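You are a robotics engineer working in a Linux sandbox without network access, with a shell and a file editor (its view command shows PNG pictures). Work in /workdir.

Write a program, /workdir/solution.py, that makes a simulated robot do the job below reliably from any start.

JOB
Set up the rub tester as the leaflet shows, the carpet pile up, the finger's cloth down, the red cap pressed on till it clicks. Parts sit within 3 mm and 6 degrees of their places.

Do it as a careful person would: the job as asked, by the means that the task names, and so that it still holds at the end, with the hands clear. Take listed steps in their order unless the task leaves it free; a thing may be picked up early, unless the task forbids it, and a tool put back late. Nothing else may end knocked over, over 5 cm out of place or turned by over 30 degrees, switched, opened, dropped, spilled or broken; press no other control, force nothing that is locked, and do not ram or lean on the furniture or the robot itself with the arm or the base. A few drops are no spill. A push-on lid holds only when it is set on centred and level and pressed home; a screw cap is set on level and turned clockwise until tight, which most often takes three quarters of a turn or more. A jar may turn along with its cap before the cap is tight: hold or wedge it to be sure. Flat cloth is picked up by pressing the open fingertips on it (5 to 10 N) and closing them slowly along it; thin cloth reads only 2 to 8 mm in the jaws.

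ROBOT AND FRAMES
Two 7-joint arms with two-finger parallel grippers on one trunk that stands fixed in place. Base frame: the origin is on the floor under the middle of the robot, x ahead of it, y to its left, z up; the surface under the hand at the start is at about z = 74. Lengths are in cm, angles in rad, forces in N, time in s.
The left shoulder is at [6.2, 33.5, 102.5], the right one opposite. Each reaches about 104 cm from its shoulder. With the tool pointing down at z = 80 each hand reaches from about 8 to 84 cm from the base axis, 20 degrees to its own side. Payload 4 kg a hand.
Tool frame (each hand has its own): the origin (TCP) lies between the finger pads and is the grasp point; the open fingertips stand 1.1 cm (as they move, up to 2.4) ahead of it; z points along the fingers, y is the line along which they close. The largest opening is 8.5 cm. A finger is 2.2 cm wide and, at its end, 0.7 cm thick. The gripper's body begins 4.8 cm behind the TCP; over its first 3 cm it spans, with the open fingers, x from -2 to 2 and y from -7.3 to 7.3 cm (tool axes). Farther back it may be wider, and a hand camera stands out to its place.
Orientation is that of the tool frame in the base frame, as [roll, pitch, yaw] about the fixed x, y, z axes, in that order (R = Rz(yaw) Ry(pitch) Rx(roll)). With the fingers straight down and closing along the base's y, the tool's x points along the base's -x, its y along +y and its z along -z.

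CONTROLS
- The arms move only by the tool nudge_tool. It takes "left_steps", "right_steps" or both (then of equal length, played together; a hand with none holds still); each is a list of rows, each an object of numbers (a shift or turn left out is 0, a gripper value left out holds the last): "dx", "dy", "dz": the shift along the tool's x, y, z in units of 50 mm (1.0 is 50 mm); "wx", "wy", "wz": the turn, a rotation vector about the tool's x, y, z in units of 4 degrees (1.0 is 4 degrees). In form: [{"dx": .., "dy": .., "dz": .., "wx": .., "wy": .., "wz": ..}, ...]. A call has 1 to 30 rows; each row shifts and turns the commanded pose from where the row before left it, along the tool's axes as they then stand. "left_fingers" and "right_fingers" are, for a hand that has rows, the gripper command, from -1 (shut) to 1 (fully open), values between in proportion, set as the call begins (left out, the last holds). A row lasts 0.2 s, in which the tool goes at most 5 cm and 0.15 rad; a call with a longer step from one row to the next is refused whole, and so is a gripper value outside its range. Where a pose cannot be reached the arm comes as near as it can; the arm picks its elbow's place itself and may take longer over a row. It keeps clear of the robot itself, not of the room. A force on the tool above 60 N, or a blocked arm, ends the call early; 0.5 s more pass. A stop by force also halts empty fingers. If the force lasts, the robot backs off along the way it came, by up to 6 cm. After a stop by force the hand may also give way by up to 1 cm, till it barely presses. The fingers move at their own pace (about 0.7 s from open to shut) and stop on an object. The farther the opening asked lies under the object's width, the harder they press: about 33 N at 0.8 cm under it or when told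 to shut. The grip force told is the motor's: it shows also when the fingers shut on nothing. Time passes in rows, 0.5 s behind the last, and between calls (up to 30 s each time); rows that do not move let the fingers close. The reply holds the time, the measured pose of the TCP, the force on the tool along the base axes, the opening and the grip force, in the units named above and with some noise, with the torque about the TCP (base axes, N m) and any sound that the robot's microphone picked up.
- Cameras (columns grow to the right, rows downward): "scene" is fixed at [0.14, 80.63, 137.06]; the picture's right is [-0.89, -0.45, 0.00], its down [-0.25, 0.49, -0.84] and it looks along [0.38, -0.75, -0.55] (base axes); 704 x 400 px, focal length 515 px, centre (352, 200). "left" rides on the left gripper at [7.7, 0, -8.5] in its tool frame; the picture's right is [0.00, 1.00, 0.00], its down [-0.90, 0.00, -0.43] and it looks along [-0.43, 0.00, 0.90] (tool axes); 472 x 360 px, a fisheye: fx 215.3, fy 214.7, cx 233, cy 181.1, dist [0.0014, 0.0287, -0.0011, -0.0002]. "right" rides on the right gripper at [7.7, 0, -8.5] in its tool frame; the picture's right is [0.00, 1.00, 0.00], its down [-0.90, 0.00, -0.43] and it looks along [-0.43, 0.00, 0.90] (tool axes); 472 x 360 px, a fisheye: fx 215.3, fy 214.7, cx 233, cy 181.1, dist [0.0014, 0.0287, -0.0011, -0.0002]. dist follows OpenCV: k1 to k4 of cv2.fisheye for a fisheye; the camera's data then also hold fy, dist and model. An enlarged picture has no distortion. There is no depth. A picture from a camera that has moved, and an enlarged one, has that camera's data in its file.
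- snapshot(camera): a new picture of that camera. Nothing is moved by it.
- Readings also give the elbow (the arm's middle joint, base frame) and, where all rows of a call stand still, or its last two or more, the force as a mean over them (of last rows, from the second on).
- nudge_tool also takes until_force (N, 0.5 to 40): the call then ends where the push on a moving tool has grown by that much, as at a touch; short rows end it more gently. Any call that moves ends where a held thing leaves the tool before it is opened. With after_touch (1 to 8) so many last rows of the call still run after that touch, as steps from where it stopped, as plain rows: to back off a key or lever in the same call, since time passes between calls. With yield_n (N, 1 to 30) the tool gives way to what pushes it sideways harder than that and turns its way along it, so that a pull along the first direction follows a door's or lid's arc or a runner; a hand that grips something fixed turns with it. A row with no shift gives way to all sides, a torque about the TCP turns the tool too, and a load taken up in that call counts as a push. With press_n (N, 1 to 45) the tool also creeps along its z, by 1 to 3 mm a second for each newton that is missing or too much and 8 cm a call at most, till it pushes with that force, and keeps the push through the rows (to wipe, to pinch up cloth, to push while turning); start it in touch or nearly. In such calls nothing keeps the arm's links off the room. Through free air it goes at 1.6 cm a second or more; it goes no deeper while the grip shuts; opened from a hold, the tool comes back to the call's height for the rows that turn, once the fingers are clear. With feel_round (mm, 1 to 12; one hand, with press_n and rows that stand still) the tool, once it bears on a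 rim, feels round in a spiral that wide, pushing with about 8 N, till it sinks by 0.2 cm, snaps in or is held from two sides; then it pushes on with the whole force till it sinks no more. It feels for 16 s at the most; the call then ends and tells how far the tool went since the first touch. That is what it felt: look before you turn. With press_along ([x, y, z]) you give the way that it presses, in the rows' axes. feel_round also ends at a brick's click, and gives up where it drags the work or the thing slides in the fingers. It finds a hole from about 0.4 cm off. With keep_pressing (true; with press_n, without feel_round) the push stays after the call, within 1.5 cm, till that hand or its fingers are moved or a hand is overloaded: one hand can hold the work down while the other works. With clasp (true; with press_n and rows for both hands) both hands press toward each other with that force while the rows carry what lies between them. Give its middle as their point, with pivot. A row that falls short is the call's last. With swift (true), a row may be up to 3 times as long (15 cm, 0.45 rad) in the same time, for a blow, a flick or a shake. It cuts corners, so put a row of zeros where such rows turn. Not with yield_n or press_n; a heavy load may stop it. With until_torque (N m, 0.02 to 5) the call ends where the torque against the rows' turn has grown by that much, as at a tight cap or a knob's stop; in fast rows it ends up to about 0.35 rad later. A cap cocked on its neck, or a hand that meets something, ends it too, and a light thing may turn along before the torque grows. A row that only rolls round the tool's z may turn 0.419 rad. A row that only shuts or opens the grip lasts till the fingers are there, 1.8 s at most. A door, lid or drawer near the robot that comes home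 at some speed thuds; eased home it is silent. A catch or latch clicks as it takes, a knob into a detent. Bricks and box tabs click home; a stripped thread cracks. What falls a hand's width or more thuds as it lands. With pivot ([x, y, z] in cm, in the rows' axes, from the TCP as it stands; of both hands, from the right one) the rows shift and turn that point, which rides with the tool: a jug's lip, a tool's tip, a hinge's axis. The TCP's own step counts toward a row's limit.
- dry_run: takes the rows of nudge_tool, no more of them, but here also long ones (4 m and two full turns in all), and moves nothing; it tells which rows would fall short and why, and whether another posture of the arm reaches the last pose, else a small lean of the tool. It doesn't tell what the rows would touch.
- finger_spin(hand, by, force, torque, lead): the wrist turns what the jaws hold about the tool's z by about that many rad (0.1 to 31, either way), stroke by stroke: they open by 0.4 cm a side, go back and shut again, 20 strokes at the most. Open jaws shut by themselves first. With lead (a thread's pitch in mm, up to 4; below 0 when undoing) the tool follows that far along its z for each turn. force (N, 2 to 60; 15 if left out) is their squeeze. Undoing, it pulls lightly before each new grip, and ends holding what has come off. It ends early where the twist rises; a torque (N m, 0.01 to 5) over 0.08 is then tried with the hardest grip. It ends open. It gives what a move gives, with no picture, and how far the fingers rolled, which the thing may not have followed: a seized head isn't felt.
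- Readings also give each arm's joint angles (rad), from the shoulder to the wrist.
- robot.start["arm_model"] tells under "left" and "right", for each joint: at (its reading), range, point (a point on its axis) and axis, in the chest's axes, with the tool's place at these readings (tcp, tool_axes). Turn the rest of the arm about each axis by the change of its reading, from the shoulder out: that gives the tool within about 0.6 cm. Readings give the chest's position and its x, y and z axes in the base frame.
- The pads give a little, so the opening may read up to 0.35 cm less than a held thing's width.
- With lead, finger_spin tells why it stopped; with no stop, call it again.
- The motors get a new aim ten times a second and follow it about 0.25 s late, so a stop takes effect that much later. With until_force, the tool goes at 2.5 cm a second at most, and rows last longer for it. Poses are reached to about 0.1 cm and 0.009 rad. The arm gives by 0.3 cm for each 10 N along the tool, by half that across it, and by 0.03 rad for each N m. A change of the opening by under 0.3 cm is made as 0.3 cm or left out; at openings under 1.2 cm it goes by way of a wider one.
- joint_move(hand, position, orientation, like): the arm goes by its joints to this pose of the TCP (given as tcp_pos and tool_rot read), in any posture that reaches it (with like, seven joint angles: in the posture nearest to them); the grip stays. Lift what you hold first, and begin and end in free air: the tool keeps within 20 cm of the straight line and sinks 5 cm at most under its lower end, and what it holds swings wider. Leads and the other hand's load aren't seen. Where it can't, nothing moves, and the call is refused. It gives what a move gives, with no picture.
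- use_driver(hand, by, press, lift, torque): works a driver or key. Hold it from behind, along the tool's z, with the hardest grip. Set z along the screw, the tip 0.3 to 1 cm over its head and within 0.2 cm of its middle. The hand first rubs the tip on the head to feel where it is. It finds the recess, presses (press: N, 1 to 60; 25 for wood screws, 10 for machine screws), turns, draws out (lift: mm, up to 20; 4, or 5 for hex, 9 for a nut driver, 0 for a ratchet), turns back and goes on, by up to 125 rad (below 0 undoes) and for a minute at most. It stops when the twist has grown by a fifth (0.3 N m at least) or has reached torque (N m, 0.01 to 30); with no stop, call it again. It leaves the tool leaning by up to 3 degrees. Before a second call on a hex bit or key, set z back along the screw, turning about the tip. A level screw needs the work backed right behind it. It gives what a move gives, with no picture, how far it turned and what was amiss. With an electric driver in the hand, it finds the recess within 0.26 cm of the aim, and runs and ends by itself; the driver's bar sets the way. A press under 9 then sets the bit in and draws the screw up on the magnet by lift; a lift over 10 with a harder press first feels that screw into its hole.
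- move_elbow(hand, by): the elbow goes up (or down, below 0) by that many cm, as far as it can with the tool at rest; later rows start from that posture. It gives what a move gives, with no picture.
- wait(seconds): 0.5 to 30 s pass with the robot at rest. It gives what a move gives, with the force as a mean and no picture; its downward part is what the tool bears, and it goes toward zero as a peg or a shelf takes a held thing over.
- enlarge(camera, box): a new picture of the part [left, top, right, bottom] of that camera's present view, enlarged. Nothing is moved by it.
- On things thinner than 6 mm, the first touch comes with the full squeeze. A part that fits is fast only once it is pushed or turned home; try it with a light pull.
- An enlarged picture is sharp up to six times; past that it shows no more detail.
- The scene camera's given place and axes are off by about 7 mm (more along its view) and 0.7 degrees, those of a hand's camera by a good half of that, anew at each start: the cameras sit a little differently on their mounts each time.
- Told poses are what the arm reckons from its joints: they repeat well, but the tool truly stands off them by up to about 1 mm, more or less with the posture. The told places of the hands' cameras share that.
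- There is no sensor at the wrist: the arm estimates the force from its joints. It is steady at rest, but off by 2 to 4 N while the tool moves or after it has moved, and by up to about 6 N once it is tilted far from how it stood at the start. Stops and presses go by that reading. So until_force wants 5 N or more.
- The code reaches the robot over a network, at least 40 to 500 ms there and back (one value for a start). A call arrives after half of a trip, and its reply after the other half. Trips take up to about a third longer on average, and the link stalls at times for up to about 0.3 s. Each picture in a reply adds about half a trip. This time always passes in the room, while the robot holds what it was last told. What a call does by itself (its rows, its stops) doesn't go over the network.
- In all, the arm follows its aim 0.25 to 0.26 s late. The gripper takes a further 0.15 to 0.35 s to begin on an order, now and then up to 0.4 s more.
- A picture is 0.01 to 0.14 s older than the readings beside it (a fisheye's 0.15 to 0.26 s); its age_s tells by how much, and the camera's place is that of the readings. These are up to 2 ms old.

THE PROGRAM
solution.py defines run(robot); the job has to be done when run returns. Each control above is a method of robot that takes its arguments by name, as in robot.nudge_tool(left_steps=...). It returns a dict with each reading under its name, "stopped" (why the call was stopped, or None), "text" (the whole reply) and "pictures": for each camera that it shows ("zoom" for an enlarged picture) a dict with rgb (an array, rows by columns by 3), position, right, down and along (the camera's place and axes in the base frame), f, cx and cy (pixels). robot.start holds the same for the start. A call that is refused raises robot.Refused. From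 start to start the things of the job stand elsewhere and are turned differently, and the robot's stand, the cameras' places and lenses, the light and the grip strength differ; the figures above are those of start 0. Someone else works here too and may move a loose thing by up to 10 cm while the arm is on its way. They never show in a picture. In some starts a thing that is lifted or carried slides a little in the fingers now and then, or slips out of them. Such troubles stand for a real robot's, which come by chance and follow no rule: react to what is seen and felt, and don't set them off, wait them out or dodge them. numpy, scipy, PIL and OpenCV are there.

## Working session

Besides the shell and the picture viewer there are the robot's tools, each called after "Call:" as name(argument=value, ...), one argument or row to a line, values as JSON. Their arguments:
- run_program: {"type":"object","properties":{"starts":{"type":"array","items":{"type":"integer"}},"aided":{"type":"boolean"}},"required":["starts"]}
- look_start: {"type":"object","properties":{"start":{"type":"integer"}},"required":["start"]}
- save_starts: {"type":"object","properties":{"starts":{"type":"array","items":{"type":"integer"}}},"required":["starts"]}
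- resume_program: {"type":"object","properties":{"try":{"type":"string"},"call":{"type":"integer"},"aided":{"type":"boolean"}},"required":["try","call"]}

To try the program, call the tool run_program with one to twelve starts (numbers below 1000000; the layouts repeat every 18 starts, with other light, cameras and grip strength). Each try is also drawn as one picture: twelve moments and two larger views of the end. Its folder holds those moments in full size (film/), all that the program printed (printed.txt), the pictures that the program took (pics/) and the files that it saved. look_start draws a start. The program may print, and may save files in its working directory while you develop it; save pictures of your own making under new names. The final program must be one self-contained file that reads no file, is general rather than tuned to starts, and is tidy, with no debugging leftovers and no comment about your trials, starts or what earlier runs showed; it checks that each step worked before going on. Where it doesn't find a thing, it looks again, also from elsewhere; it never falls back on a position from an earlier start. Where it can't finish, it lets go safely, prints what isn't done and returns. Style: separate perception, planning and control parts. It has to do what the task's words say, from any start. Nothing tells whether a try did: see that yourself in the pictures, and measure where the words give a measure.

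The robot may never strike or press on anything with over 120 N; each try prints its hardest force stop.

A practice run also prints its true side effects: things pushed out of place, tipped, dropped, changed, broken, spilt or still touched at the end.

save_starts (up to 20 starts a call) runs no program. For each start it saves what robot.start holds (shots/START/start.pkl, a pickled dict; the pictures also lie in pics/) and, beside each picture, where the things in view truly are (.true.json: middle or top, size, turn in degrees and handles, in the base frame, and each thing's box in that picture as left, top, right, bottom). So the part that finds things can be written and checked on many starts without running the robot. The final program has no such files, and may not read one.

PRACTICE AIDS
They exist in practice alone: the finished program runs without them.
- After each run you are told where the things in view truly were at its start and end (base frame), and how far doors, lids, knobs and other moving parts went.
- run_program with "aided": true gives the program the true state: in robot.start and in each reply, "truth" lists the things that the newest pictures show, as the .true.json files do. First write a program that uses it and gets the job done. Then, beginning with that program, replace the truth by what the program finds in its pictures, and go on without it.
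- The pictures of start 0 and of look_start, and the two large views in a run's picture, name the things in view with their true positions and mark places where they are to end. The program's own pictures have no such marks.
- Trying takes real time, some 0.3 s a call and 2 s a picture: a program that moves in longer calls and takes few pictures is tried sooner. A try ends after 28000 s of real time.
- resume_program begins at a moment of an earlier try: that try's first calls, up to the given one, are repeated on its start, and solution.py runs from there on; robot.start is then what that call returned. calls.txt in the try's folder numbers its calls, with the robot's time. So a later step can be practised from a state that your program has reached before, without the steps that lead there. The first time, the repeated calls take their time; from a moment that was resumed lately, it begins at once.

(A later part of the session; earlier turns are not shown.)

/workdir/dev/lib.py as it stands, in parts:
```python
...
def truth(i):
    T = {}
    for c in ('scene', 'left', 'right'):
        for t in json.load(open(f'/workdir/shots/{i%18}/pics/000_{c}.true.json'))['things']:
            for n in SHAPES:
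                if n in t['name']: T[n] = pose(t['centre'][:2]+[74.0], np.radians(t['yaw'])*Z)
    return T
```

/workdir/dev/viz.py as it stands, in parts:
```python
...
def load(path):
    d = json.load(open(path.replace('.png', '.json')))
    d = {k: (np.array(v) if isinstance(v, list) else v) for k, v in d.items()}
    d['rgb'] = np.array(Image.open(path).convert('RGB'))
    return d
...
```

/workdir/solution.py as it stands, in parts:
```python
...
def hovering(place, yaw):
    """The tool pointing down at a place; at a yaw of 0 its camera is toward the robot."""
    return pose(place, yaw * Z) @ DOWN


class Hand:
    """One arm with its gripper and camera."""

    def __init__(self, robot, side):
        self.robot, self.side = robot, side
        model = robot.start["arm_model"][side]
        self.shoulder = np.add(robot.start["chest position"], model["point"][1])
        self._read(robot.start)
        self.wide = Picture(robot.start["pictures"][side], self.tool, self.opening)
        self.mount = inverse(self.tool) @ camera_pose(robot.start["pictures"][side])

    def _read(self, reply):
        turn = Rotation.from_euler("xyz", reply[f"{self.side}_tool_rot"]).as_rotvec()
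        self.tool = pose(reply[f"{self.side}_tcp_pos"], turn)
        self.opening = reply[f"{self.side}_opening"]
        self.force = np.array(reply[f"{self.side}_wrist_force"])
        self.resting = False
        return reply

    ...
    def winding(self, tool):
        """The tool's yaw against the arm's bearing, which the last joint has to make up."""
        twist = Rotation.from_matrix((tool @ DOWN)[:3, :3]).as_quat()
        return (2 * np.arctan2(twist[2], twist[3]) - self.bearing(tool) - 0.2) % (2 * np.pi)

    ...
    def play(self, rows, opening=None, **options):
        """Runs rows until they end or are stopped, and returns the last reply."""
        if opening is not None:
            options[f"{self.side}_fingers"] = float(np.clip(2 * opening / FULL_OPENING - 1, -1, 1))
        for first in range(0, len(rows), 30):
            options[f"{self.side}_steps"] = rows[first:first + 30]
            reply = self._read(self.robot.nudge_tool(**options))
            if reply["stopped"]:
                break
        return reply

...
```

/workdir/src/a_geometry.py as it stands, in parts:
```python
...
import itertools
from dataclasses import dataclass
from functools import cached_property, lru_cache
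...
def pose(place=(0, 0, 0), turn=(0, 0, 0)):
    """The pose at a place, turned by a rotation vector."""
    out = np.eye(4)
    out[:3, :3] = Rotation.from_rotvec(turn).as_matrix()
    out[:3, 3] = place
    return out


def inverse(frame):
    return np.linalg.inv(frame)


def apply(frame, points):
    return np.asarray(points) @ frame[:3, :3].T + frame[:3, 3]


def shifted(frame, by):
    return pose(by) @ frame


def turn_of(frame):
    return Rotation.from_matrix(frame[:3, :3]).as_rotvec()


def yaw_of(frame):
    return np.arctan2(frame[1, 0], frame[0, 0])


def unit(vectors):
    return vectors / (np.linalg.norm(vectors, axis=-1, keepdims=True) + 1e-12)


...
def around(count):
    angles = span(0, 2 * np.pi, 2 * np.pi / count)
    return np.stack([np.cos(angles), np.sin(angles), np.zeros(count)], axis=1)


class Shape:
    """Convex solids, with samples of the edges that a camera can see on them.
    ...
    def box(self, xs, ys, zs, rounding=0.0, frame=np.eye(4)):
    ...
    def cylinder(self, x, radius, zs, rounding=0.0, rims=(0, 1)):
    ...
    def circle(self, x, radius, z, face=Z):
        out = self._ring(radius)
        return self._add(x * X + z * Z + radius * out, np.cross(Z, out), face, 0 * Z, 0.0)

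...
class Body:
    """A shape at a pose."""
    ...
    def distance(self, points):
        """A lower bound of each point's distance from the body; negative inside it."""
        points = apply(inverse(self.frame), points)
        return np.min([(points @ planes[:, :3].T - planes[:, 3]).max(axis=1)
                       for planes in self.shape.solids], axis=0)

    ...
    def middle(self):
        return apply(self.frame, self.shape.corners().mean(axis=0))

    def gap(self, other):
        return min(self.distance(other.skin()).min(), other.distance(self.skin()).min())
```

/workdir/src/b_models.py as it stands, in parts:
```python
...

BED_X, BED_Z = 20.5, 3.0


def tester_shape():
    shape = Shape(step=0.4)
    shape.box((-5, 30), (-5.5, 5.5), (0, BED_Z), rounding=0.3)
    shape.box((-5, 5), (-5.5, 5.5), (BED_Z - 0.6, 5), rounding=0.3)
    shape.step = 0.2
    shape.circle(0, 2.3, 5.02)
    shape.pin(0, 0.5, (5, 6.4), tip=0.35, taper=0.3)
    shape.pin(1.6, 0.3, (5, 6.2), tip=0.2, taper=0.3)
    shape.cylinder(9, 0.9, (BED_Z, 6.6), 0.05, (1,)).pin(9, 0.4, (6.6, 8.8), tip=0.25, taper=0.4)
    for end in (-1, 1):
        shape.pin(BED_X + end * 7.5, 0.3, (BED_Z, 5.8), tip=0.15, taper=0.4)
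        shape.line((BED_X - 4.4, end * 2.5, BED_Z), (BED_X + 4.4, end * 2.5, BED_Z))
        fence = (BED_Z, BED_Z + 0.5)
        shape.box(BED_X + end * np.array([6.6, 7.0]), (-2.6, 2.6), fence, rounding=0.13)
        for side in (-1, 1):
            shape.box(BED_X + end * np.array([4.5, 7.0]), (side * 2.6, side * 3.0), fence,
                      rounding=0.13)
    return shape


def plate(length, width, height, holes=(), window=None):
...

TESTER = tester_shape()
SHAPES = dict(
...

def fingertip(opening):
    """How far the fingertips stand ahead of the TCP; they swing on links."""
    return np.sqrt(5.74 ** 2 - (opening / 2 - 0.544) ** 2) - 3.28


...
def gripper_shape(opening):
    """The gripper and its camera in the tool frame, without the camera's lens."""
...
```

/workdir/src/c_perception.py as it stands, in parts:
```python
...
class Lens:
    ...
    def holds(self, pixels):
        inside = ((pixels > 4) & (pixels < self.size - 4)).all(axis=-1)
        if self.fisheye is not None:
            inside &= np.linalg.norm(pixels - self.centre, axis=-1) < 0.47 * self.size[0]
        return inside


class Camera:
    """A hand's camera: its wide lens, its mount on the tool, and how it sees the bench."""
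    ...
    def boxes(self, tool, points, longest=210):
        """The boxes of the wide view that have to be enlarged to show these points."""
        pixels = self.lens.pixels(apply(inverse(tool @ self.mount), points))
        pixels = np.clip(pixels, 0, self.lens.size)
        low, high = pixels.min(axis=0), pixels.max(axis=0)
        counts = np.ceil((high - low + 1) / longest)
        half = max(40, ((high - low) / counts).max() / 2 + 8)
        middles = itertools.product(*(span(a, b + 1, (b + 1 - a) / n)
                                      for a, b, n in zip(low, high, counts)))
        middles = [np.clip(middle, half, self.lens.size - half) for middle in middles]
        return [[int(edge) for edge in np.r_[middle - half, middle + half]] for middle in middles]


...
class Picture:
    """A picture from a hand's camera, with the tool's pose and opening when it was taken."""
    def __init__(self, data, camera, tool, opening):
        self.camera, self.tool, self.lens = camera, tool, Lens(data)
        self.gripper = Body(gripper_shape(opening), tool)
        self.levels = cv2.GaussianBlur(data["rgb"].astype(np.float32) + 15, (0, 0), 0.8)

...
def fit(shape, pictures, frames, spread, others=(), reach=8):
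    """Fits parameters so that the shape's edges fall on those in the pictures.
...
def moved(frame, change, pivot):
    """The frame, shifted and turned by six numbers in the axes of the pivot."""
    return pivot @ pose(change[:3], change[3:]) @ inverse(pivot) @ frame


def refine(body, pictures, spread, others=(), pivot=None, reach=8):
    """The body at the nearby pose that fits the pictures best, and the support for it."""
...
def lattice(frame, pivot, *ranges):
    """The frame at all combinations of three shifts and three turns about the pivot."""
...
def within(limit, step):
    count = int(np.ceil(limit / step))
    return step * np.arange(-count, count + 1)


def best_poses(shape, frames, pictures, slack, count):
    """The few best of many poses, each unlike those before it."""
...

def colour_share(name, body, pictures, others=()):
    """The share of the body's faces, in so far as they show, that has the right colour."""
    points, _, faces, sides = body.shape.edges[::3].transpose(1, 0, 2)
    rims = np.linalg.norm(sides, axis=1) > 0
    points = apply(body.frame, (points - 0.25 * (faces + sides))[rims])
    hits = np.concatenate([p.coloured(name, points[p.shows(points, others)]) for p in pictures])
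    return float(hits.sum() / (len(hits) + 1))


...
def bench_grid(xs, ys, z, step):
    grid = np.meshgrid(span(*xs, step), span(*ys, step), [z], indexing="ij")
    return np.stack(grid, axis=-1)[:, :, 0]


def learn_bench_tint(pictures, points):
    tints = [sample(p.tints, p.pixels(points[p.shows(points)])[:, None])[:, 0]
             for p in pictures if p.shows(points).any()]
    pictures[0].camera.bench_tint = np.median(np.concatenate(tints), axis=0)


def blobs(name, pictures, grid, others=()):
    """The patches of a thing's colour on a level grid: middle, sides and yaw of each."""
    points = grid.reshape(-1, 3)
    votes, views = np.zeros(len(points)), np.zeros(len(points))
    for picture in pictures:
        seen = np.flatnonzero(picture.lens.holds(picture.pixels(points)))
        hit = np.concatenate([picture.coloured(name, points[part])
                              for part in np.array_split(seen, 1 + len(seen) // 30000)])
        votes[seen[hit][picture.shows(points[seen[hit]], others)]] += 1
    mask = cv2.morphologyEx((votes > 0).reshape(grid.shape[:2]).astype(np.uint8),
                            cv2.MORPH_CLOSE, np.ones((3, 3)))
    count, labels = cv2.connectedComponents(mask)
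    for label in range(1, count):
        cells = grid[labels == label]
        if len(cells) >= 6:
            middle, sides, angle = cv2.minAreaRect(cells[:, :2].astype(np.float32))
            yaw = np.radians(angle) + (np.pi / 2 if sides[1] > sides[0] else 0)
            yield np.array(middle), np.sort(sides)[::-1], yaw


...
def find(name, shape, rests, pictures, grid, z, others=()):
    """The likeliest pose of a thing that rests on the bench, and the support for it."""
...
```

View /workdir/pics/a.png

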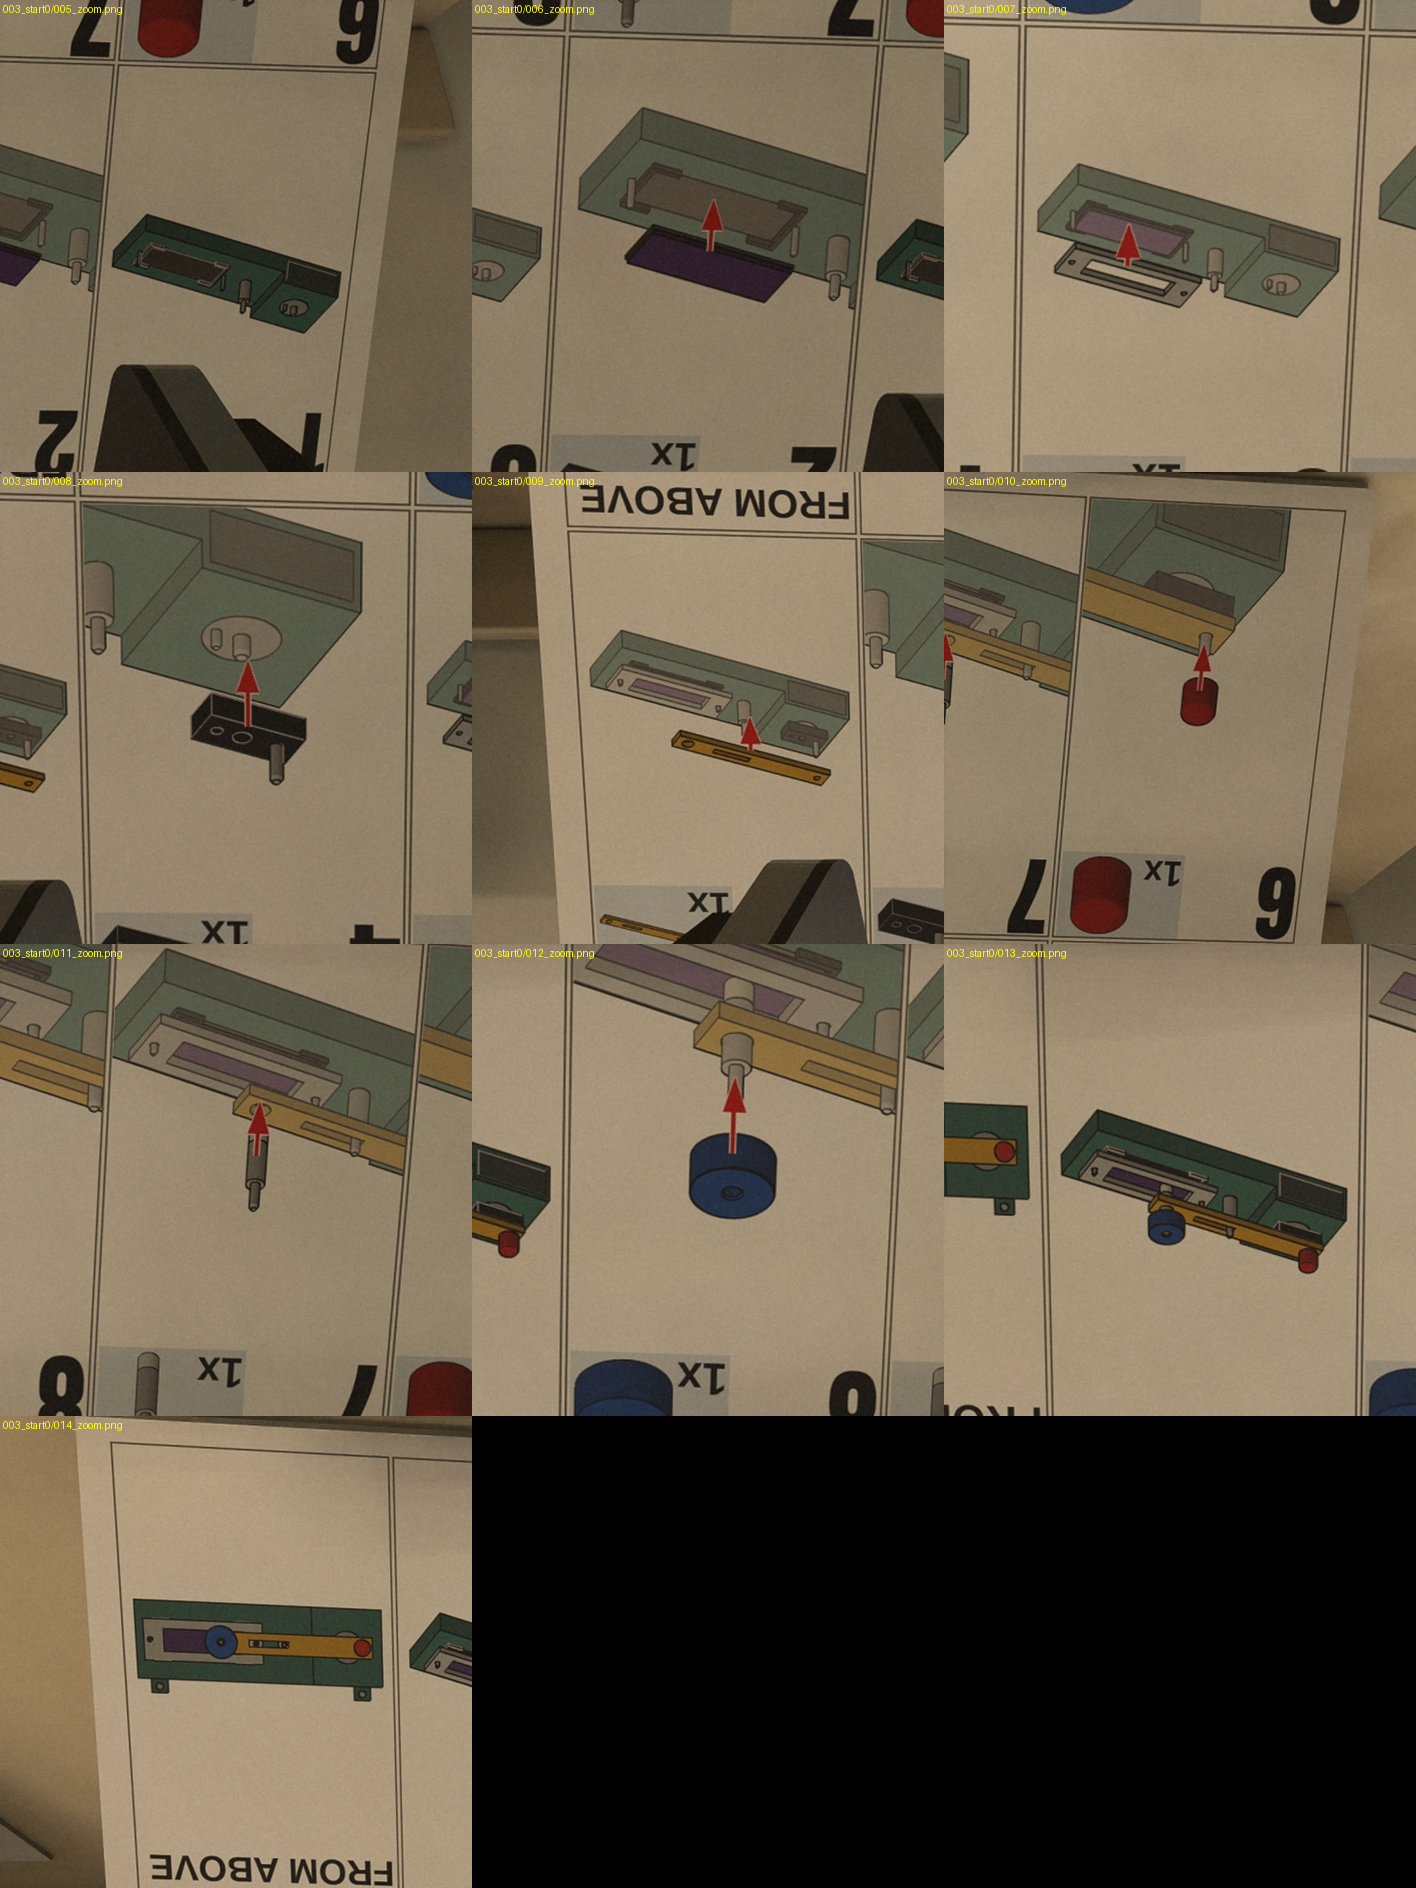

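```bash
cd /workdir && cat runs/004_start0/pics/006_zoom.json; echo; cat runs/004_start0/pics/005_left.json; echo; python3 - <<'E'
import pickle,glob
for d in ('runs/005_start0','runs/003_start0'):
    try: log=pickle.load(open(d+'/log.pkl','rb'))
    except Exception as e: print(e); continue
    seen=set()
    for e in log:
        n,k,r=e
        key=(n,bool(r.get('stopped')))
        if key in seen or n=='start': continue
        seen.add(key); print(n,{a:b for a,b in k.items() if 'steps' not in a},list(r.keys())); print(r['text'][:900]); print('stopped=',r.get('stopped')); print()
E
nproc; ls runs/006_start0 runs/006_start0/film
```

```text
{"position": [42.37, 17.05, 108.39], "right": [0.0, 1.0, 0.001], "down": [0.9029, -0.0005, 0.4298], "along": [0.4298, 0.001, -0.9029], "f": 219.8, "cx": 254.2, "cy": 273.9, "age_s": 0.189}
{"position": [42.37, 17.05, 108.39], "right": [-0.0001, 1.0, 0.001], "down": [0.9029, -0.0004, 0.4298], "along": [0.4298, 0.001, -0.9029], "f": 215.3, "cx": 233.0, "cy": 181.1, "fy": 214.7, "dist": [0.0014, 0.0287, -0.0011, -0.0002], "model": "fisheye", "age_s": 0.209}
nudge_tool {} ['stopped', 'text', 'clock', 'left_tcp_pos', 'left_tool_rot', 'left_wrist_force', 'left_ft_torque', 'left_opening', 'left_grip_force', 'left_joint angles', 'left_elbow', 'right_tcp_pos', 'right_tool_rot', 'right_wrist_force', 'right_ft_torque', 'right_opening', 'right_grip_force', 'right_joint angles', 'right_elbow', "right joints allow a turn about the tool's z of", 'chest position', 'chest axes', 'pictures']
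clock: 2.1
left_tcp_pos: [45.07, 43.64, 112.42]
left_tool_rot: [3.142, 0.0, -3.142]
left_wrist_force: [0.2, -0.1, 0.0]
left_ft_torque: [0.01, -0.04, 0.01]
left_opening: 8.53
left_grip_force: 0.0
left_joint angles: [0.428, 0.281, 0.969, 1.384, -0.23, 1.595, -2.625]
left_elbow: [17.39, 28.7, 142.81]
right_tcp_pos: [36.9, -25.01, 109.98]
right_tool_rot: [3.138, 0.0, 3.141]
right_wrist_force: [-1.5, 1.9, -0.7]
right_ft_torque: [-0.4, -0.24, -0.07]
right_opening: 8.53
right_grip_force: 0.0
right_joint angles: [0.41, 0.012, 0.168, 1.676, -0.005, 1.454, 2.899]
right_elbow: [6.8, -33.3, 144.61]
right joints allow a turn about the tool's z of: [5.934, -0.175]
chest position: [0.0, -0.01, 102.49]
chest axes: [[1.0, -0.0001, 0.0], [0.0001, 1.0, 0.0], [0.0, 0.0, 1.0]]
stopped= None

wait {'seconds': 0.5} ['stopped', 'text', 'clock', 'left_tcp_pos', 'left_tool_rot', 'left_wrist_force', 'left_mean force', 'left_ft_torque', 'left_opening', 'left_grip_force', 'left_joint angles', 'left_elbow', 'right_tcp_pos', 'right_tool_rot', 'right_wrist_force', 'right_mean force', 'right_ft_torque', 'right_opening', 'right_grip_force', 'right_joint angles', 'right_elbow', 'chest position', 'chest axes', 'pictures']
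clock: 6.5
left_tcp_pos: [39.0, 34.37, 92.01]
left_tool_rot: [-3.14, 0.0, 1.569]
left_wrist_force: [0.0, -1.0, 0.2]
left_mean force: [-0.1, -1.01, 0.24]
left_ft_torque: [0.12, -0.15, 0.14]
left_opening: 8.53
left_grip_force: 0.1
left_joint angles: [0.435, 0.237, 0.578, 2.077, -0.168, 0.873, -1.328]
left_elbow: [15.6, 29.3, 143.3]
right_tcp_pos: [36.92, -24.98, 109.96]
right_tool_rot: [-3.142, 0.0, -3.142]
right_wrist_force: [-1.4, 1.4, -0.6]
right_mean force: [-1.48, 1.41, -0.54]
right_ft_torque: [-0.26, -0.14, -0.03]
right_opening: 8.53
right_grip_force: 0.2
right_joint angles: [0.412, 0.012, 0.166, 1.674, -0.003, 1.456, 2.896]
right_elbow: [6.79, -33.2, 144.59]
chest position: [0.0, -0.01, 102.49]
chest axes: [[1.0, 0.0, 0.0], [0.0, 1.0, 0.0], [0.0, 0.0, 1.0]]
stopped= None

snapshot {'camera': 'left'} ['stopped', 'text', 'taken', 'pictures']
taken
stopped= None

enlarge {'camera': 'left', 'box': [188, 106, 278, 196]} ['stopped', 'text', '4.96 times; it has an f, cx and cy of its own', 'pictures']
4.96 times; it has an f, cx and cy of its own
stopped= None

nudge_tool {'until_force': 6} ['stopped', 'text', 'clock', 'left_tcp_pos', 'left_tool_rot', 'left_wrist_force', 'left_ft_torque', 'left_opening', 'left_grip_force', 'left_joint angles', 'left_elbow', 'right_tcp_pos', 'right_tool_rot', 'right_wrist_force', 'right_ft_torque', 'right_opening', 'right_grip_force', 'right_joint angles', 'right_elbow', "left joints allow a turn about the tool's z of", 'chest position', 'chest axes', 'stopped in row 16 (left hand)', 'pictures']
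clock: 44.2
left_tcp_pos: [38.05, 7.99, 76.48]
left_tool_rot: [3.133, 0.004, 1.569]
left_wrist_force: [-0.5, 0.5, 0.5]
left_ft_torque: [-0.13, -0.19, 0.06]
left_opening: 6.45
left_grip_force: 0.1
left_joint angles: [0.876, 0.682, 0.304, 2.011, -0.4, 0.496, -1.854]
left_elbow: [23.5, 12.91, 135.0]
right_tcp_pos: [36.92, -24.97, 109.96]
right_tool_rot: [-3.142, 0.0, -3.142]
right_wrist_force: [-2.3, -0.8, -1.2]
right_ft_torque: [0.16, -0.31, 0.02]
right_opening: 8.53
right_grip_force: 0.1
right_joint angles: [0.412, 0.014, 0.166, 1.674, -0.003, 1.456, 2.896]
right_elbow: [6.79, -33.2, 144.59]
left joints allow a turn about the tool's z of: [6.283, -1.92]
chest position: [0.0, -0.01, 102.49]
chest axes: [[1.0, 0.0, 0.0], [0.0, 1.0, 0.0], [0.0, 0.0, 1.0]]
stopped in row 16 (left hand): the force on the tool changed by as much as was asked; the commanded pose now lies on the row's line, as fa
stopped= stopped in row 16 (left hand): the force on the tool changed by as much as was asked; the commanded pose now lies on the row's line, as far along as the tool got

[Errno 2] No such file or directory: 'runs/003_start0/log.pkl'
2
runs/006_start0:
calls.txt
film
film.png
log.pkl
pics
printed.txt
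solution.py

runs/006_start0/film:
00_0s.png
01_0s.png
02_7s.png
03_7s.png
04_7s.png
05_7s.png
06_12s.png
07_12s.png
08_12s.png
09_12s.png
10_16s.png
11_16s.png
```

```bash
cd /workdir && python3 - <<'E'
import re
s=open('src/b_models.py').read()
a=s.index('TESTER = tester_shape()'); b=s.index('def fingertip')
s=s[:a]+'''def leaflet_shape():
    """The room behind the tester in which the leaflet leans."""
    slope = pose((0, 6.5, 0), -0.63 * X)
    shape = Shape(step=1.0)
    for top in range(3, 34, 3):
        shape.box((-10, 42), (0, 1), (top - 3, top), frame=slope)
    return shape


@dataclass(frozen=True)
class Part:
    name: str
    shape: Shape
    seat: tuple     # x and z of its underside on the tester
    entry: float    # how far over its seat it first meets a fence, pin or hole
    width: float    # between the jaws
    hold: float     # the height at which the pads take it
    likes: int      # how many turns about its upright axis look alike
    carrier: str    # the thing that decides where exactly it sits


TESTER, LEAFLET = tester_shape(), leaflet_shape()
CARPET = Part("carpet", plate(13.0, 5.0, 1.0), seat=(BED_X, BED_Z),
              entry=0.5, width=5.0, hold=0.5, likes=2, carrier="tester")
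FRAME = Part("frame", plate(16.8, 5.8, 0.9, [(-7.5, 0.38), (7.5, 0.38)], ((-5.6, 5.6), 1.6)),
             seat=(BED_X, 4.0), entry=1.8, width=5.8, hold=0.5, likes=2, carrier="tester")
BLOCK = Part("block", plate(6.0, 2.8, 1.6, [(0.4, 0.58), (2.0, 0.38)])
             .pin(CRANK_PIN, 0.4, (1.6, 4.2), tip=0.25, taper=0.4),
             seat=(-0.4, 5.0), entry=1.4, width=2.8, hold=0.7, likes=1, carrier="tester")
ARM = Part("arm", plate(23.4, 3.0, 1.0, [(SMALL_HOLE, 0.48), (BIG_HOLE, 0.88)], ((0.3, 5.9), 0.48)),
           seat=(7.9, 6.6), entry=2.6, width=3.0, hold=0.5, likes=1, carrier="block")
CAP = Part("cap", Shape(0.15, round=True).cylinder(0, 1.2, (0, 2.5), rounding=0.2),
           seat=(-2.4, 7.6), entry=1.6, width=2.4, hold=1.1, likes=24, carrier="arm")
FINGER = Part("finger", Shape(0.15, round=True).cylinder(0, 0.8, (0, 5.2), rims=(0,))
              .circle(0, 0.8, 5.2).pin(0, 0.4, (5.2, 7.6), tip=0.25, taper=0.4),
              seat=(17.8, 4.0), entry=3.6, width=1.6, hold=4.4, likes=24, carrier="arm")
WEIGHT = Part("weight", Shape(round=True).cylinder(0, 2.3, (0, 2.2))
              .circle(0, 0.58, 2.2).circle(0, 0.58, 0, -Z),
              seat=(17.8, 9.2), entry=2.4, width=4.6, hold=0.8, likes=24, carrier="finger")
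PARTS = CARPET, FRAME, BLOCK, ARM, CAP, FINGER, WEIGHT


'''+s[b:]
s=s.replace('BED_X, BED_Z = 20.5, 3.0\n','BED_X, BED_Z, POST_X = 20.5, 3.0, 9.0\nCRANK_PIN, SMALL_HOLE, BIG_HOLE = -2.0, -10.3, 9.9\n')
s=s.replace("    shape.cylinder(9, 0.9, (BED_Z, 6.6), 0.05, (1,)).pin(9, 0.4, (6.6, 8.8), tip=0.25, taper=0.4)\n","    shape.cylinder(POST_X, 0.9, (BED_Z, 6.6), rounding=0.05, rims=(1,))\n    shape.pin(POST_X, 0.4, (6.6, 8.8), tip=0.25, taper=0.4)\n")
s+='''

CAMERA = Shape(step=1.0).box((3.8, 10.5), (-2.4, 2.4), (-14, -7.3))
'''
open('src/b_models.py','w').write(s)

s=open('src/c_perception.py').read()
s=s.replace('''        pixels = self.lens.pixels(apply(inverse(tool @ self.mount), points))
        pixels = np.clip(pixels, 0, self.lens.size)
''','''        pixels = self.lens.pixels(apply(inverse(tool @ self.mount), points))
        pixels = pixels[self.lens.holds(pixels)]
        if not len(pixels):
            return []
''')
s=s.replace("gripper_shape(opening), tool)","gripper_shape(round(max(opening, 0), 1)), tool)")
s=s.replace("    votes, views = np.zeros(len(points)), np.zeros(len(points))\n","    votes = np.zeros(len(points))\n")
s=s.replace('''def colour_share(''','''def track(body, pictures, pivot, limits, spread, others=()):
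    """Finds a body that may have moved, within limits on the six motions about the pivot."""
    size = np.linalg.norm(body.shape.corners(), axis=1).max()
    steps = [0.2] * 3 + [min(0.1, 0.3 / size)] * 3
    frames = lattice(body.frame, pivot, *map(within, limits, steps))
    guesses = [body] + best_poses(body.shape, frames, pictures, 0.15, 3)
    fits = [refine(guess, pictures, spread, others, pivot) for guess in guesses]
    return max(fits, key=lambda pair: pair[1] - 0.03 * pair[0].offset(body))


def colour_share(''')
open('src/c_perception.py','w').write(s)

s=open('src/a_geometry.py').read()
s=s.replace('''    def gap(self, other):''','''    def offset(self, other):
        """How far any corner lies from its like on the other body."""
        corners = self.shape.corners() * ([0, 0, 1] if self.shape.round else 1)
        ways = apply(self.frame, corners) - apply(other.frame, corners)
        return np.linalg.norm(ways, axis=1).max()

    def gap(self, other):''')
s=s.replace('''def unit(vectors):''','''def tilt_between(frame, other):
    return np.arccos(np.clip(frame[:3, 2] @ other[:3, 2], -1, 1))


def unit(vectors):''')
open('src/a_geometry.py','w').write(s)
E
cat > src/d_planning.py <<'E'

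# ======================================================================================
# Planning
# ======================================================================================

DOWN = pose(turn=np.pi * Y)
FULL_OPENING = 8.5


def hovering(place, yaw):
    """The tool pointing down at a place; at a yaw of 0 its camera is toward the robot."""
    return pose(place, yaw * Z) @ DOWN


def at_height(frame, z):
    return shifted(frame, (z - frame[2, 3]) * Z)


class Reach:
    """What an arm can reach, and the ways by which it gets there."""

    def __init__(self, shoulder):
        self.shoulder = shoulder

    def bearing(self, tool):
        return np.arctan2(*(tool[:2, 3] - self.shoulder[:2])[::-1])

    def winding(self, tool):
        """The tool's yaw against the arm's bearing, which the last joint has to make up."""
        twist = Rotation.from_matrix((tool @ DOWN)[:3, :3]).as_quat()
        return (2 * np.arctan2(twist[2], twist[3]) - self.bearing(tool) - 0.2) % (2 * np.pi)

    def allows(self, tool):
        wrist = np.linalg.norm(apply(tool, -31 * Z) - self.shoulder)
        return 25 < wrist < 72 and 0.55 < self.winding(tool) < 5.7

    def line(self, start, goal, step):
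        """Poses along a straight line, turning the way that the wrist's range allows."""
        spin = (self.winding(goal) + self.bearing(goal)
                - self.winding(start) - self.bearing(start))
        lean = turn_of(inverse(start) @ pose(turn=-spin * Z) @ goal)
        way = goal[:3, 3] - start[:3, 3]
        count = int(1 + max(np.linalg.norm(way) / step, (abs(spin) + np.linalg.norm(lean)) / 0.13))
        poses = []
        for share in np.arange(1, count + 1) / count:
            poses.append(pose(turn=share * spin * Z) @ start @ pose(turn=share * lean))
            poses[-1][:3, 3] = start[:3, 3] + share * way
        return poses


@dataclass
class Transfer:
    """A way to take a part, and where to set it."""
    part: Part
    start: np.ndarray   # the part's pose
    target: np.ndarray  # the pose it is to have
    grasp: np.ndarray   # the tool's pose in the part's frame
    opening: float      # with which the jaws come down
    cost: float


class Scene:
    """Where the tester stands, and where each part was last seen."""

    def __init__(self, tester):
        self.bodies = {"tester": tester}
        self.fitted = ["tester"]

    @property
    def origin(self):
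        return self.bodies["tester"].frame

    @property
    def bench_z(self):
        return self.origin[2, 3]

    def others(self, name):
        return [body for other, body in self.bodies.items() if other != name]

    def obstacles(self, name):
        return self.others(name) + [Body(LEAFLET, self.origin)]

    def move_tester(self, frame):
        """Puts the tester at a better known pose, with all that is fitted to it."""
        change = frame @ inverse(self.origin)
        for name in self.fitted:
            self.bodies[name] = Body(self.bodies[name].shape, change @ self.bodies[name].frame)

    def place_of(self, part):
        """The part's pose in the leaflet."""
        return self.origin @ pose((part.seat[0], 0, part.seat[1]))

    def seat_of(self, part):
        """The part's pose on its carrier as that now lies, given the play in the pins."""
        seat, carrier = self.place_of(part), self.bodies[part.carrier].frame
        if part is ARM:
            pin = apply(carrier, CRANK_PIN * X)
            way = apply(self.origin, POST_X * X) - pin
            turned = pose((*pin[:2], seat[2, 3]), np.arctan2(way[1], way[0]) * Z)
            return turned @ pose(-SMALL_HOLE * X)
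        spots = dict(cap=SMALL_HOLE * X, finger=BIG_HOLE * X, weight=7.0 * Z)
        if part.name in spots:
            seat[:2, 3] = apply(carrier, spots[part.name])[:2]
        return seat

    def is_in_place(self, part):
        """Whether the part was last seen where the leaflet has it."""
        body, seat = self.bodies[part.name], self.seat_of(part)
        return any(Body(part.shape, frame).offset(Body(part.shape, seat)) < 0.3
                   for frame in likenesses(part, body.frame))

    def headroom(self, name, points, path, margin=1.5):
        """How far a path has to be raised for these points on the tool to clear everything."""
        cell, corner = 0.5, np.array([0, -60])
        tops = np.full((240, 300), self.bench_z, np.float32)

        def cells(spots):
            return tuple(np.clip((spots[:, :2] - corner) / cell, 0, [239, 299]).astype(int).T)

        for skin in (body.skin() for body in self.obstacles(name)):
            np.maximum.at(tops, cells(skin), skin[:, 2])
        tops = cv2.dilate(tops, cv2.getStructuringElement(cv2.MORPH_ELLIPSE, (9, 9)))
        swept = np.concatenate([apply(tool, points) for tool in path])
        return (tops[cells(swept)] - swept[:, 2]).max() + margin


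def likenesses(part, frame):
    """The poses in which a part looks as it does in this one."""
    return [frame @ pose(turn=2 * np.pi * k / part.likes * Z) for k in range(part.likes)]


def grasp_on(part, axes, offset, poses):
    """The tool's pose on the part, with the fingertips just clear of what it stands on."""
    tip = fingertip(part.width)
    grasp = pose((offset, 0, part.hold)) @ axes @ pose((0.5 - tip) * Z)
    for up in (frame[2, :3] for frame in poses):
        tips = apply(grasp, [(-1.1, 0, tip), (1.1, 0, tip)]) @ up
        grasp = shifted(grasp, max(0, (part.shape.skin() @ up).min() + 0.17 - tips.min()) * up)
    return grasp


def transfers(reach, part, frame, targets):
    """The transfers that an arm can reach, whatever may be in their way."""
    length = np.ptp(part.shape.corners()[:, 0])
    offsets = [0] if part.shape.round else within(length / 6, 1.0)
    for side, pitch in itertools.product((0, np.pi), np.radians(np.arange(-120, 121, 15))):
        axes = pose(turn=side * Z) @ DOWN @ pose(turn=pitch * Y)
        for start, target in itertools.product(likenesses(part, frame), targets):
            leans = [tilt_between(end @ axes, DOWN) for end in (start, target)]
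            if max(leans) > 1.1 or abs((start @ axes)[2, 1]) > 0.3:
                continue
            windings = [reach.winding(end @ axes) for end in (start, target)]
            cost = 3 * np.square(leans).sum() + sum(leans) + 0.05 * abs(np.subtract(*windings))
            for offset in offsets:
                grasp = grasp_on(part, axes, offset, (start, target))
                if all(reach.allows(shifted(end @ grasp, up * Z))
                       for end in (start, target) for up in (0, 7)):
                    yield Transfer(part, start, target, grasp, min(part.width + 2.2, FULL_OPENING),
                                   cost + 0.4 * abs(offset) - 0.03 * windings[1])


def clearance(tool, opening, bodies, bench_z):
    """The least gap between the gripper and these bodies as it comes down to a pose."""
    gaps = [np.inf]
    for shape in (gripper_shape(round(opening, 1)), CAMERA):
        if Body(shape, tool).skin()[:, 2].min() < bench_z + 0.1:
            return 0.0
        near = [body for body in bodies if body.distance(tool[None, :3, 3])[0] < 16]
        gaps += [Body(shape, shifted(tool, up * Z)).gap(body) for up in (0, 3) for body in near]
    return min(gaps)


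def plan_transfer(scene, reach, part, targets):
    """The best transfer of a part to one of the targets, or None."""
    best, obstacles = None, scene.obstacles(part.name)
    options = transfers(reach, part, scene.bodies[part.name].frame, targets)
    for option in sorted(options, key=lambda transfer: transfer.cost)[:150]:
        if best and option.cost >= best.cost:
            break
        take, put = option.start @ option.grasp, option.target @ option.grasp
        for opening, cost in ((option.opening, option.cost), (part.width + 0.9, option.cost + 0.5)):
            gap = clearance(take, opening, obstacles, scene.bench_z)
            cost += 3 * max(0, 0.9 - gap)
            if (gap > 0.15 and (not best or cost < best.cost)
                    and clearance(take, opening, [Body(part.shape, option.start)], -np.inf) > 0.1
                    and clearance(put, part.width + 0.8, obstacles, scene.bench_z) > 0.05):
                best = replace(option, opening=opening, cost=cost)
    return best
E
cat > src/e_control.py <<'E'

# ======================================================================================
# Control
# ======================================================================================

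class Setback(Exception):
    """A step didn't go as planned."""


class Hand:
    """One arm with its gripper and camera."""

    def __init__(self, robot, side):
        self.robot, self.side = robot, side
        shoulder = robot.start["arm_model"][side]["point"][1]
        self.reach = Reach(np.add(robot.start["chest position"], shoulder))
        self._read(robot.start)
        self.camera = Camera(robot.start["pictures"][side], self.tool)

    def _read(self, reply):
        turn = Rotation.from_euler("xyz", reply[f"{self.side}_tool_rot"]).as_rotvec()
        self.tool = pose(reply[f"{self.side}_tcp_pos"], turn)
        self.opening = reply[f"{self.side}_opening"]
        self.force = np.array(reply[f"{self.side}_wrist_force"])
        self.resting = False
        return reply

    def play(self, poses, opening=None, **options):
        """Goes through poses until they end or it is stopped, and returns the last reply."""
        rows = []
        for last, here in zip([self.tool] + poses, poses):
            change = inverse(last) @ here
            values = np.r_[change[:3, 3] / 5, np.degrees(turn_of(change)) / 4]
            rows.append(dict(zip(("dx", "dy", "dz", "wx", "wy", "wz"), map(float, values))))
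        if opening is not None:
            options[f"{self.side}_fingers"] = float(np.clip(2 * opening / FULL_OPENING - 1, -1, 1))
        for first in range(0, len(rows), 30):
            options[f"{self.side}_steps"] = rows[first:first + 30]
            reply = self._read(self.robot.nudge_tool(**options))
            if reply["stopped"]:
                break
        return reply

    def move(self, goal, step=3.0, **options):
        """Goes straight to a pose through free air."""
        reply = self.play(self.reach.line(self.tool, goal, step), **options)
        if reply["stopped"]:
            raise Setback(reply["stopped"])

    def feel(self, goal, force, step=0.3):
        """Goes slowly toward a pose, and tells whether a touch stopped it."""
        reply = self.play(self.reach.line(self.tool, goal, step), until_force=force)
        self.rest()
        return bool(reply["stopped"])

    def travel(self, goal, **options):
        """Rises to the goal's height, then goes across to it."""
        if self.tool[2, 3] < goal[2, 3] - 0.3:
            self.move(at_height(self.tool, goal[2, 3]), step=2.0)
        self.move(goal, **options)

    def settle(self, goal):
        """Takes out what friction in the joints leaves of a move's error."""
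        for _ in range(4):
            self.rest()
            error = inverse(self.tool) @ goal
            if np.linalg.norm(error[:2, 3]) < 0.035 and np.linalg.norm(turn_of(error)) < 0.004:
                break
            self.move(goal, step=0.5)

    def jaws(self, opening):
        self.play([self.tool] * 4, opening=opening)
        self.rest()

    def rest(self):
        """Waits until the tool and the fingers stand still."""
        for _ in range(4):
            if self.resting:
                break
            before = np.r_[self.tool[:3, 3], self.opening / 3]
            self._read(self.robot.wait(seconds=0.5))
            self.resting = np.linalg.norm(np.r_[self.tool[:3, 3], self.opening / 3] - before) < 0.04

    def enlarge(self, boxes):
        self.rest()
        replies = [self.robot.enlarge(camera=self.side, box=box) for box in boxes]
        return [Picture(reply["pictures"]["zoom"], self.camera, self.tool, self.opening)
                for reply in replies]

    def look(self, *bodies, margin=1.0):
        """Enlarged pictures of these bodies and what is right around them."""
        self.rest()
        points = np.concatenate([body.skin()[::3] + margin * way
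                                 for body in bodies for way in around(4)])
        return self.enlarge(self.camera.boxes(self.tool, points))


class Job:
    """Finds the parts and fits them to the tester, one after the other."""

    BENCH_Z = 74.0
    SURE = 0.65

    def __init__(self, robot):
        self.left, self.right = Hand(robot, "left"), Hand(robot, "right")
        self.scene = None

    def run(self):
        self.right.travel(hovering((35, -38, 110), -np.pi / 2))
        pictures = self.survey(-np.pi / 2)
        self.find_tester(pictures)
        pictures += self.calibrate(pictures)
        self.find_parts(PARTS, pictures)
        for part in PARTS:
            self.install(part)
        self.left.travel(at_height(self.left.tool, self.scene.bench_z + 25))

    # ---- looking ----

    def survey(self, yaw):
        pictures = []
        for y in (34, 10, -14):
            self.left.travel(hovering((44, y, self.BENCH_Z + 25), yaw), opening=FULL_OPENING)
            pictures += self.left.enlarge([[60, 10, 260, 210], [206, 10, 406, 210]])
        return pictures

    def find_tester(self, pictures):
        learn_bench_tint(pictures, bench_grid((36, 48), (-10, 40), self.BENCH_Z, 1).reshape(-1, 3))
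        rest = pose(-TESTER.corners().mean(axis=0) * [1, 1, 0])
        grid = bench_grid((40, 80), (-15, 45), self.BENCH_Z + BED_Z, 0.5)
        tester, _ = find("tester", TESTER, [rest], pictures, grid, self.BENCH_Z)
        self.scene = Scene(fit_mount(tester, pictures, lift=0)[0])

    def calibrate(self, pictures):
        """Finds how the camera sits on the hand, from the tester's look and its height."""
        hand, scene = self.left, self.scene
        yaw = yaw_of(scene.origin)
        hand.travel(hovering(apply(scene.origin, (13, 0, 15)), yaw))
        views = hand.look(scene.bodies["tester"])
        tester, _ = fit_mount(scene.bodies["tester"], pictures + views, lift=0)

        over_bed = hovering(apply(tester.frame, (BED_X, 0, BED_Z + fingertip(2.0))), yaw)
        hand.move(at_height(over_bed, hand.tool[2, 3]), opening=2.0)
        hand.move(shifted(over_bed, 2 * Z))
        if not hand.feel(shifted(over_bed, -2 * Z), force=6, step=0.2):
            raise Setback("the tester's bed isn't where it was seen")
        error = (hand.tool[2, 3] - over_bed[2, 3]) * Z
        tester = shift_mount(hand.camera, hand.tool, tester, error)

        hand.travel(hovering(apply(tester.frame, (12, 0, 15)), yaw + np.pi), opening=FULL_OPENING)
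        opposite = hand.look(tester)
        seen, _ = track(tester, opposite, pose(tester.middle()), (2, 2, 0, 0, 0, 0),
                        (0.2, 0.2, 0.1, 0, 0, 0.01))
        tester = shift_mount(hand.camera, views[0].tool, tester,
                             (seen.middle() - tester.middle()) * [0.5, 0.5, 0])
        tester, support = fit_mount(tester, pictures + views + opposite, lift=0)
        scene.move_tester(tester.frame)
        note("calibrated", error[2], support, tester.frame[:3, 3], np.degrees(yaw_of(tester.frame)), hand.camera.mount[:3, 3])
        return views + opposite

    def find_parts(self, parts, pictures):
        scene = self.scene
        x, y = scene.origin[:2, 3]
        for part in sorted(parts, key=lambda part: part in (BLOCK, FRAME, FINGER)):
            top = min(part.shape.corners()[:, 2].max(), 2 * part.hold + 0.3, 5.2)
            grid = bench_grid((x - 33, x + 7), (y - 50, y + 25), scene.bench_z + top, 0.25)
            body, support = find(part.name, part.shape, [np.eye(4)], pictures, grid,
                                 scene.bench_z, scene.others(part.name))
            note("found", part.name, support, body and body.frame[:3, 3])
            if support > self.SURE:
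                scene.bodies[part.name] = body

    def check(self, hand, part):
        """Looks whether a part lies where it was last seen; tells how far off it is."""
        body = self.scene.bodies[part.name]
        pictures = hand.look(body)
        turn = 0 if part.shape.round else 0.1
        seen, support = track(body, pictures, pose(body.middle()), (0.8, 0.8, 0, 0, 0, turn),
                              (0.2, 0.2, 0.05, 0, 0, turn / 2), self.scene.others(part.name))
        note("check", part.name, support, seen.frame[:3, 3], seen.offset(body))
        if support < self.SURE:
            raise Setback(f"the {part.name} isn't where it was seen")
        self.scene.bodies[part.name] = seen
        return seen.offset(body)

    def check_held(self, hand, part, held):
        """Measures the tester, the carrier and the held part in the same pictures."""
        scene = self.scene
        body = Body(part.shape, hand.tool @ held)
        pictures = hand.look(body, scene.bodies["tester"])
        seen, support = track(body, pictures, hand.tool @ pose(2 * Z), (1.0, 0, 1.0, 0, 0.2, 0),
                              (0.2, 0.1, 0.05, 0.005, 0.02, 0.02), scene.others(part.name))
        scene.bodies[part.name] = seen
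        change = inverse(hand.tool) @ seen.frame @ inverse(held)
        note("held", part.name, support, (inverse(hand.tool) @ seen.frame)[:3, 3] - held[:3, 3], turn_of(change), hand.opening)
        self.check_tester(pictures, part.carrier)
        if support < 0.5:
            raise Setback(f"the {part.name} isn't in the hand as it was taken")
        return inverse(hand.tool) @ seen.frame

    def check_tester(self, pictures, name):
        scene = self.scene
        tester, support = refine(scene.bodies["tester"], pictures, (0.1, 0.1, 0.03, 0, 0, 0.003),
                                 scene.others("tester"), reach=5)
        note("  tester", support, tester.middle() - scene.bodies["tester"].middle())
        scene.move_tester(tester.frame)
        if name != "tester":
            before = scene.bodies[name]
            scene.bodies[name], support = refine(before, pictures, (0.1, 0.1, 0.03, 0, 0, 0.03), scene.others(name))
            local = inverse(scene.origin) @ scene.bodies[name].frame
            note("  carrier", name, support, local[:3, 3], turn_of(local))

    # ---- handling ----

    def clear_height(self, tool):
        """The tool's pose raised so that its fingertips pass over whatever stands there."""
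        tops = [body.skin()[:, 2].max() for body in self.scene.bodies.values()]
        return at_height(tool, max(tops) + 4.0)

    def install(self, part):
        hand, scene = self.left, self.scene
        transfer = self.take(hand, part)
        held = self.carry(hand, part, transfer)
        self.insert(hand, part, held)
        hand.jaws(part.width + 0.8)
        hand.move(shifted(hand.tool, 3 * Z), step=1.0)
        hand.travel(self.clear_height(hand.tool), opening=FULL_OPENING)
        scene.fitted.append(part.name)
        scene.bodies[part.name] = Body(part.shape, scene.seat_of(part))
        pictures = hand.look(scene.bodies[part.name], scene.bodies["tester"])
        self.check_tester(pictures, part.name)
        note("in place", part.name, scene.is_in_place(part))

    def take(self, hand, part):
        scene = self.scene
        for _ in range(3):
            transfer = plan_transfer(scene, hand.reach, part, [scene.seat_of(part)])
            if transfer is None:
                raise Setback(f"no grasp on the {part.name}")
            note("plan", part.name, transfer.grasp[:3, 3], transfer.opening, transfer.cost)
            hand.travel(self.clear_height(transfer.start @ transfer.grasp), opening=transfer.opening)
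            if self.check(hand, part) < 0.5:
                break
        likeness = inverse(scene.bodies[part.name].frame) @ min(
            likenesses(part, scene.bodies[part.name].frame),
            key=lambda frame: np.abs(frame - transfer.start)[:3, :3].sum())
        top = scene.bodies[part.name].skin()[:, 2].max()
        tool = scene.bodies[part.name].frame @ likeness @ transfer.grasp
        hand.move(at_height(tool, top + 3.5))
        self.check(hand, part)
        frame = scene.bodies[part.name].frame @ likeness
        frame = shifted(frame, (scene.bench_z - Body(part.shape, frame).skin()[:, 2].min()) * Z)
        tool = frame @ transfer.grasp
        if hand.feel(tool, force=8, step=0.5):
            raise Setback("the fingers met something")
        hand.settle(tool)
        hand.jaws(part.width - 1.0)
        note("grip", hand.opening, hand.tool[:3, 3] - tool[:3, 3], hand.force)
        if abs(hand.opening - part.width + 0.15) > 0.4:
            raise Setback(f"the jaws missed the {part.name}")
        held = inverse(hand.tool) @ frame
        held[1, 3] = 0
        return replace(transfer, grasp=inverse(held))

    def carry(self, hand, part, transfer):
        scene, held = self.scene, inverse(transfer.grasp)
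        goal = transfer.target @ transfer.grasp
        points = np.concatenate([apply(held, part.shape.skin()),
                                 gripper_shape(part.width).skin(), CAMERA.skin()])
        path = [hand.tool] + hand.reach.line(hand.tool, at_height(goal, hand.tool[2, 3]), 1.0)
        height = hand.tool[2, 3] + scene.headroom(part.name, points, path)
        hand.travel(at_height(goal, height), step=2.5)
        return held

    def insert(self, hand, part, held):
        scene = self.scene
        for above in (1.2, 0.5):
            hand.move(shifted(scene.seat_of(part) @ inverse(held), (part.entry + above) * Z), step=1.0)
            held = self.check_held(hand, part, held)
        goal = scene.seat_of(part) @ inverse(held)
        hand.settle(shifted(goal, (part.entry + 0.3) * Z))
        note("aligned", hand.tool[:3, 3] - goal[:3, 3], hand.force)
        touched = hand.feel(shifted(goal, -0.6 * Z), force=25 if part is CAP else 10, step=0.25)
        note("down", touched, hand.tool[:3, 3] - goal[:3, 3], hand.force)
        self.check_held(hand, part, held)


def run(robot):
    try:
        Job(robot).run()
    except Setback as setback:
        print("Not done:", setback)
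E
cat >> src/c_perception.py <<'E'


# ---- how a camera sits on its hand ----------------------------------------------------

def fit_mount(tester, pictures, lift):
    """Corrects the camera's mount, and the tester's pose, from views of the tester."""
    camera, pivot = pictures[0].camera, pose(tester.middle())
    mount = camera.mount

    def frames(values):
        return mount @ pose(values[:3], values[3:6]), moved(tester.frame, values[6:], pivot)

    spread = [0.3] * 3 + [0.006] * 3 + [1, 1, lift, 0, 0, 0.03]
    camera.mount, frame, support = fit(TESTER, pictures, frames, spread)
    return Body(TESTER, frame), support


def shift_mount(camera, tool, tester, by):
    """Shifts the camera, as held at this pose of the tool, along with the tester it saw."""
    camera.mount = inverse(tool) @ shifted(tool @ camera.mount, by)
    return Body(TESTER, shifted(tester.frame, by))
E
sed -i 's/^from dataclasses import dataclass$/from dataclasses import dataclass, replace/' src/a_geometry.py
cat > dev/wrap.py <<'E'

import pickle as _pickle, time as _time
_LOG = []
def note(*things):
    def f(t):
        if isinstance(t, np.ndarray): return '[' + ' '.join(f'{v:.3f}' if abs(t).max() < 0.06 else f'{v:.2f}' for v in t.ravel()) + ']'
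        if isinstance(t, (float, np.floating)): return f'{t:.2f}'
        return str(t)
    line = f'#{len(_LOG)-1} ' + ' '.join(map(f, things))
    with open('notes.txt', 'a') as o: o.write(line + '\n')
class _Log:
    def __init__(s, robot):
        s.robot = robot; s.start = robot.start; s.Refused = robot.Refused; s.log = _LOG; s.log.append(('start', {}, s.slim(robot.start)))
    @staticmethod
    def slim(r):
        r = dict(r); r['pictures'] = {c: {k: v for k, v in p.items() if k != 'rgb'} for c, p in r['pictures'].items()}; return r
    def __getattr__(s, n):
        f = getattr(s.robot, n)
        def g(**k):
            try: r = f(**k)
            except s.Refused as e:
                s.log.append((n, k, {'refused': str(e), 'pictures': {}})); note('REFUSED', e); raise
            s.log.append((n, k, s.slim(r)))
            odd = [l for l in r['text'].split('\n') if not l.startswith(('clock', 'left_', 'right_', 'chest', 'taken', 'left joints', 'right joints')) and 'times; it has' not in l and 'changed by as much' not in l]
            if odd: note('TEXT', ' | '.join(odd)[:400])
            return r
        return g
_run = run
def run(robot):
    robot = _Log(robot); t = _time.process_time()
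    try: _run(robot)
    finally:
        note('cpu', _time.process_time() - t); _pickle.dump(robot.log, open('log.pkl', 'wb'))
E
cat > build.sh <<'E'
#!/bin/bash
cd /workdir && cat src/*.py dev/wrap.py > solution.py && python3 -c "import solution"
E
chmod +x build.sh && mv build.sh dev/ && dev/build.sh && sed -i 's/for n in SHAPES:/for n in [p.name for p in PARTS]:/' dev/lib.py && echo ok
```

```text
ok
```

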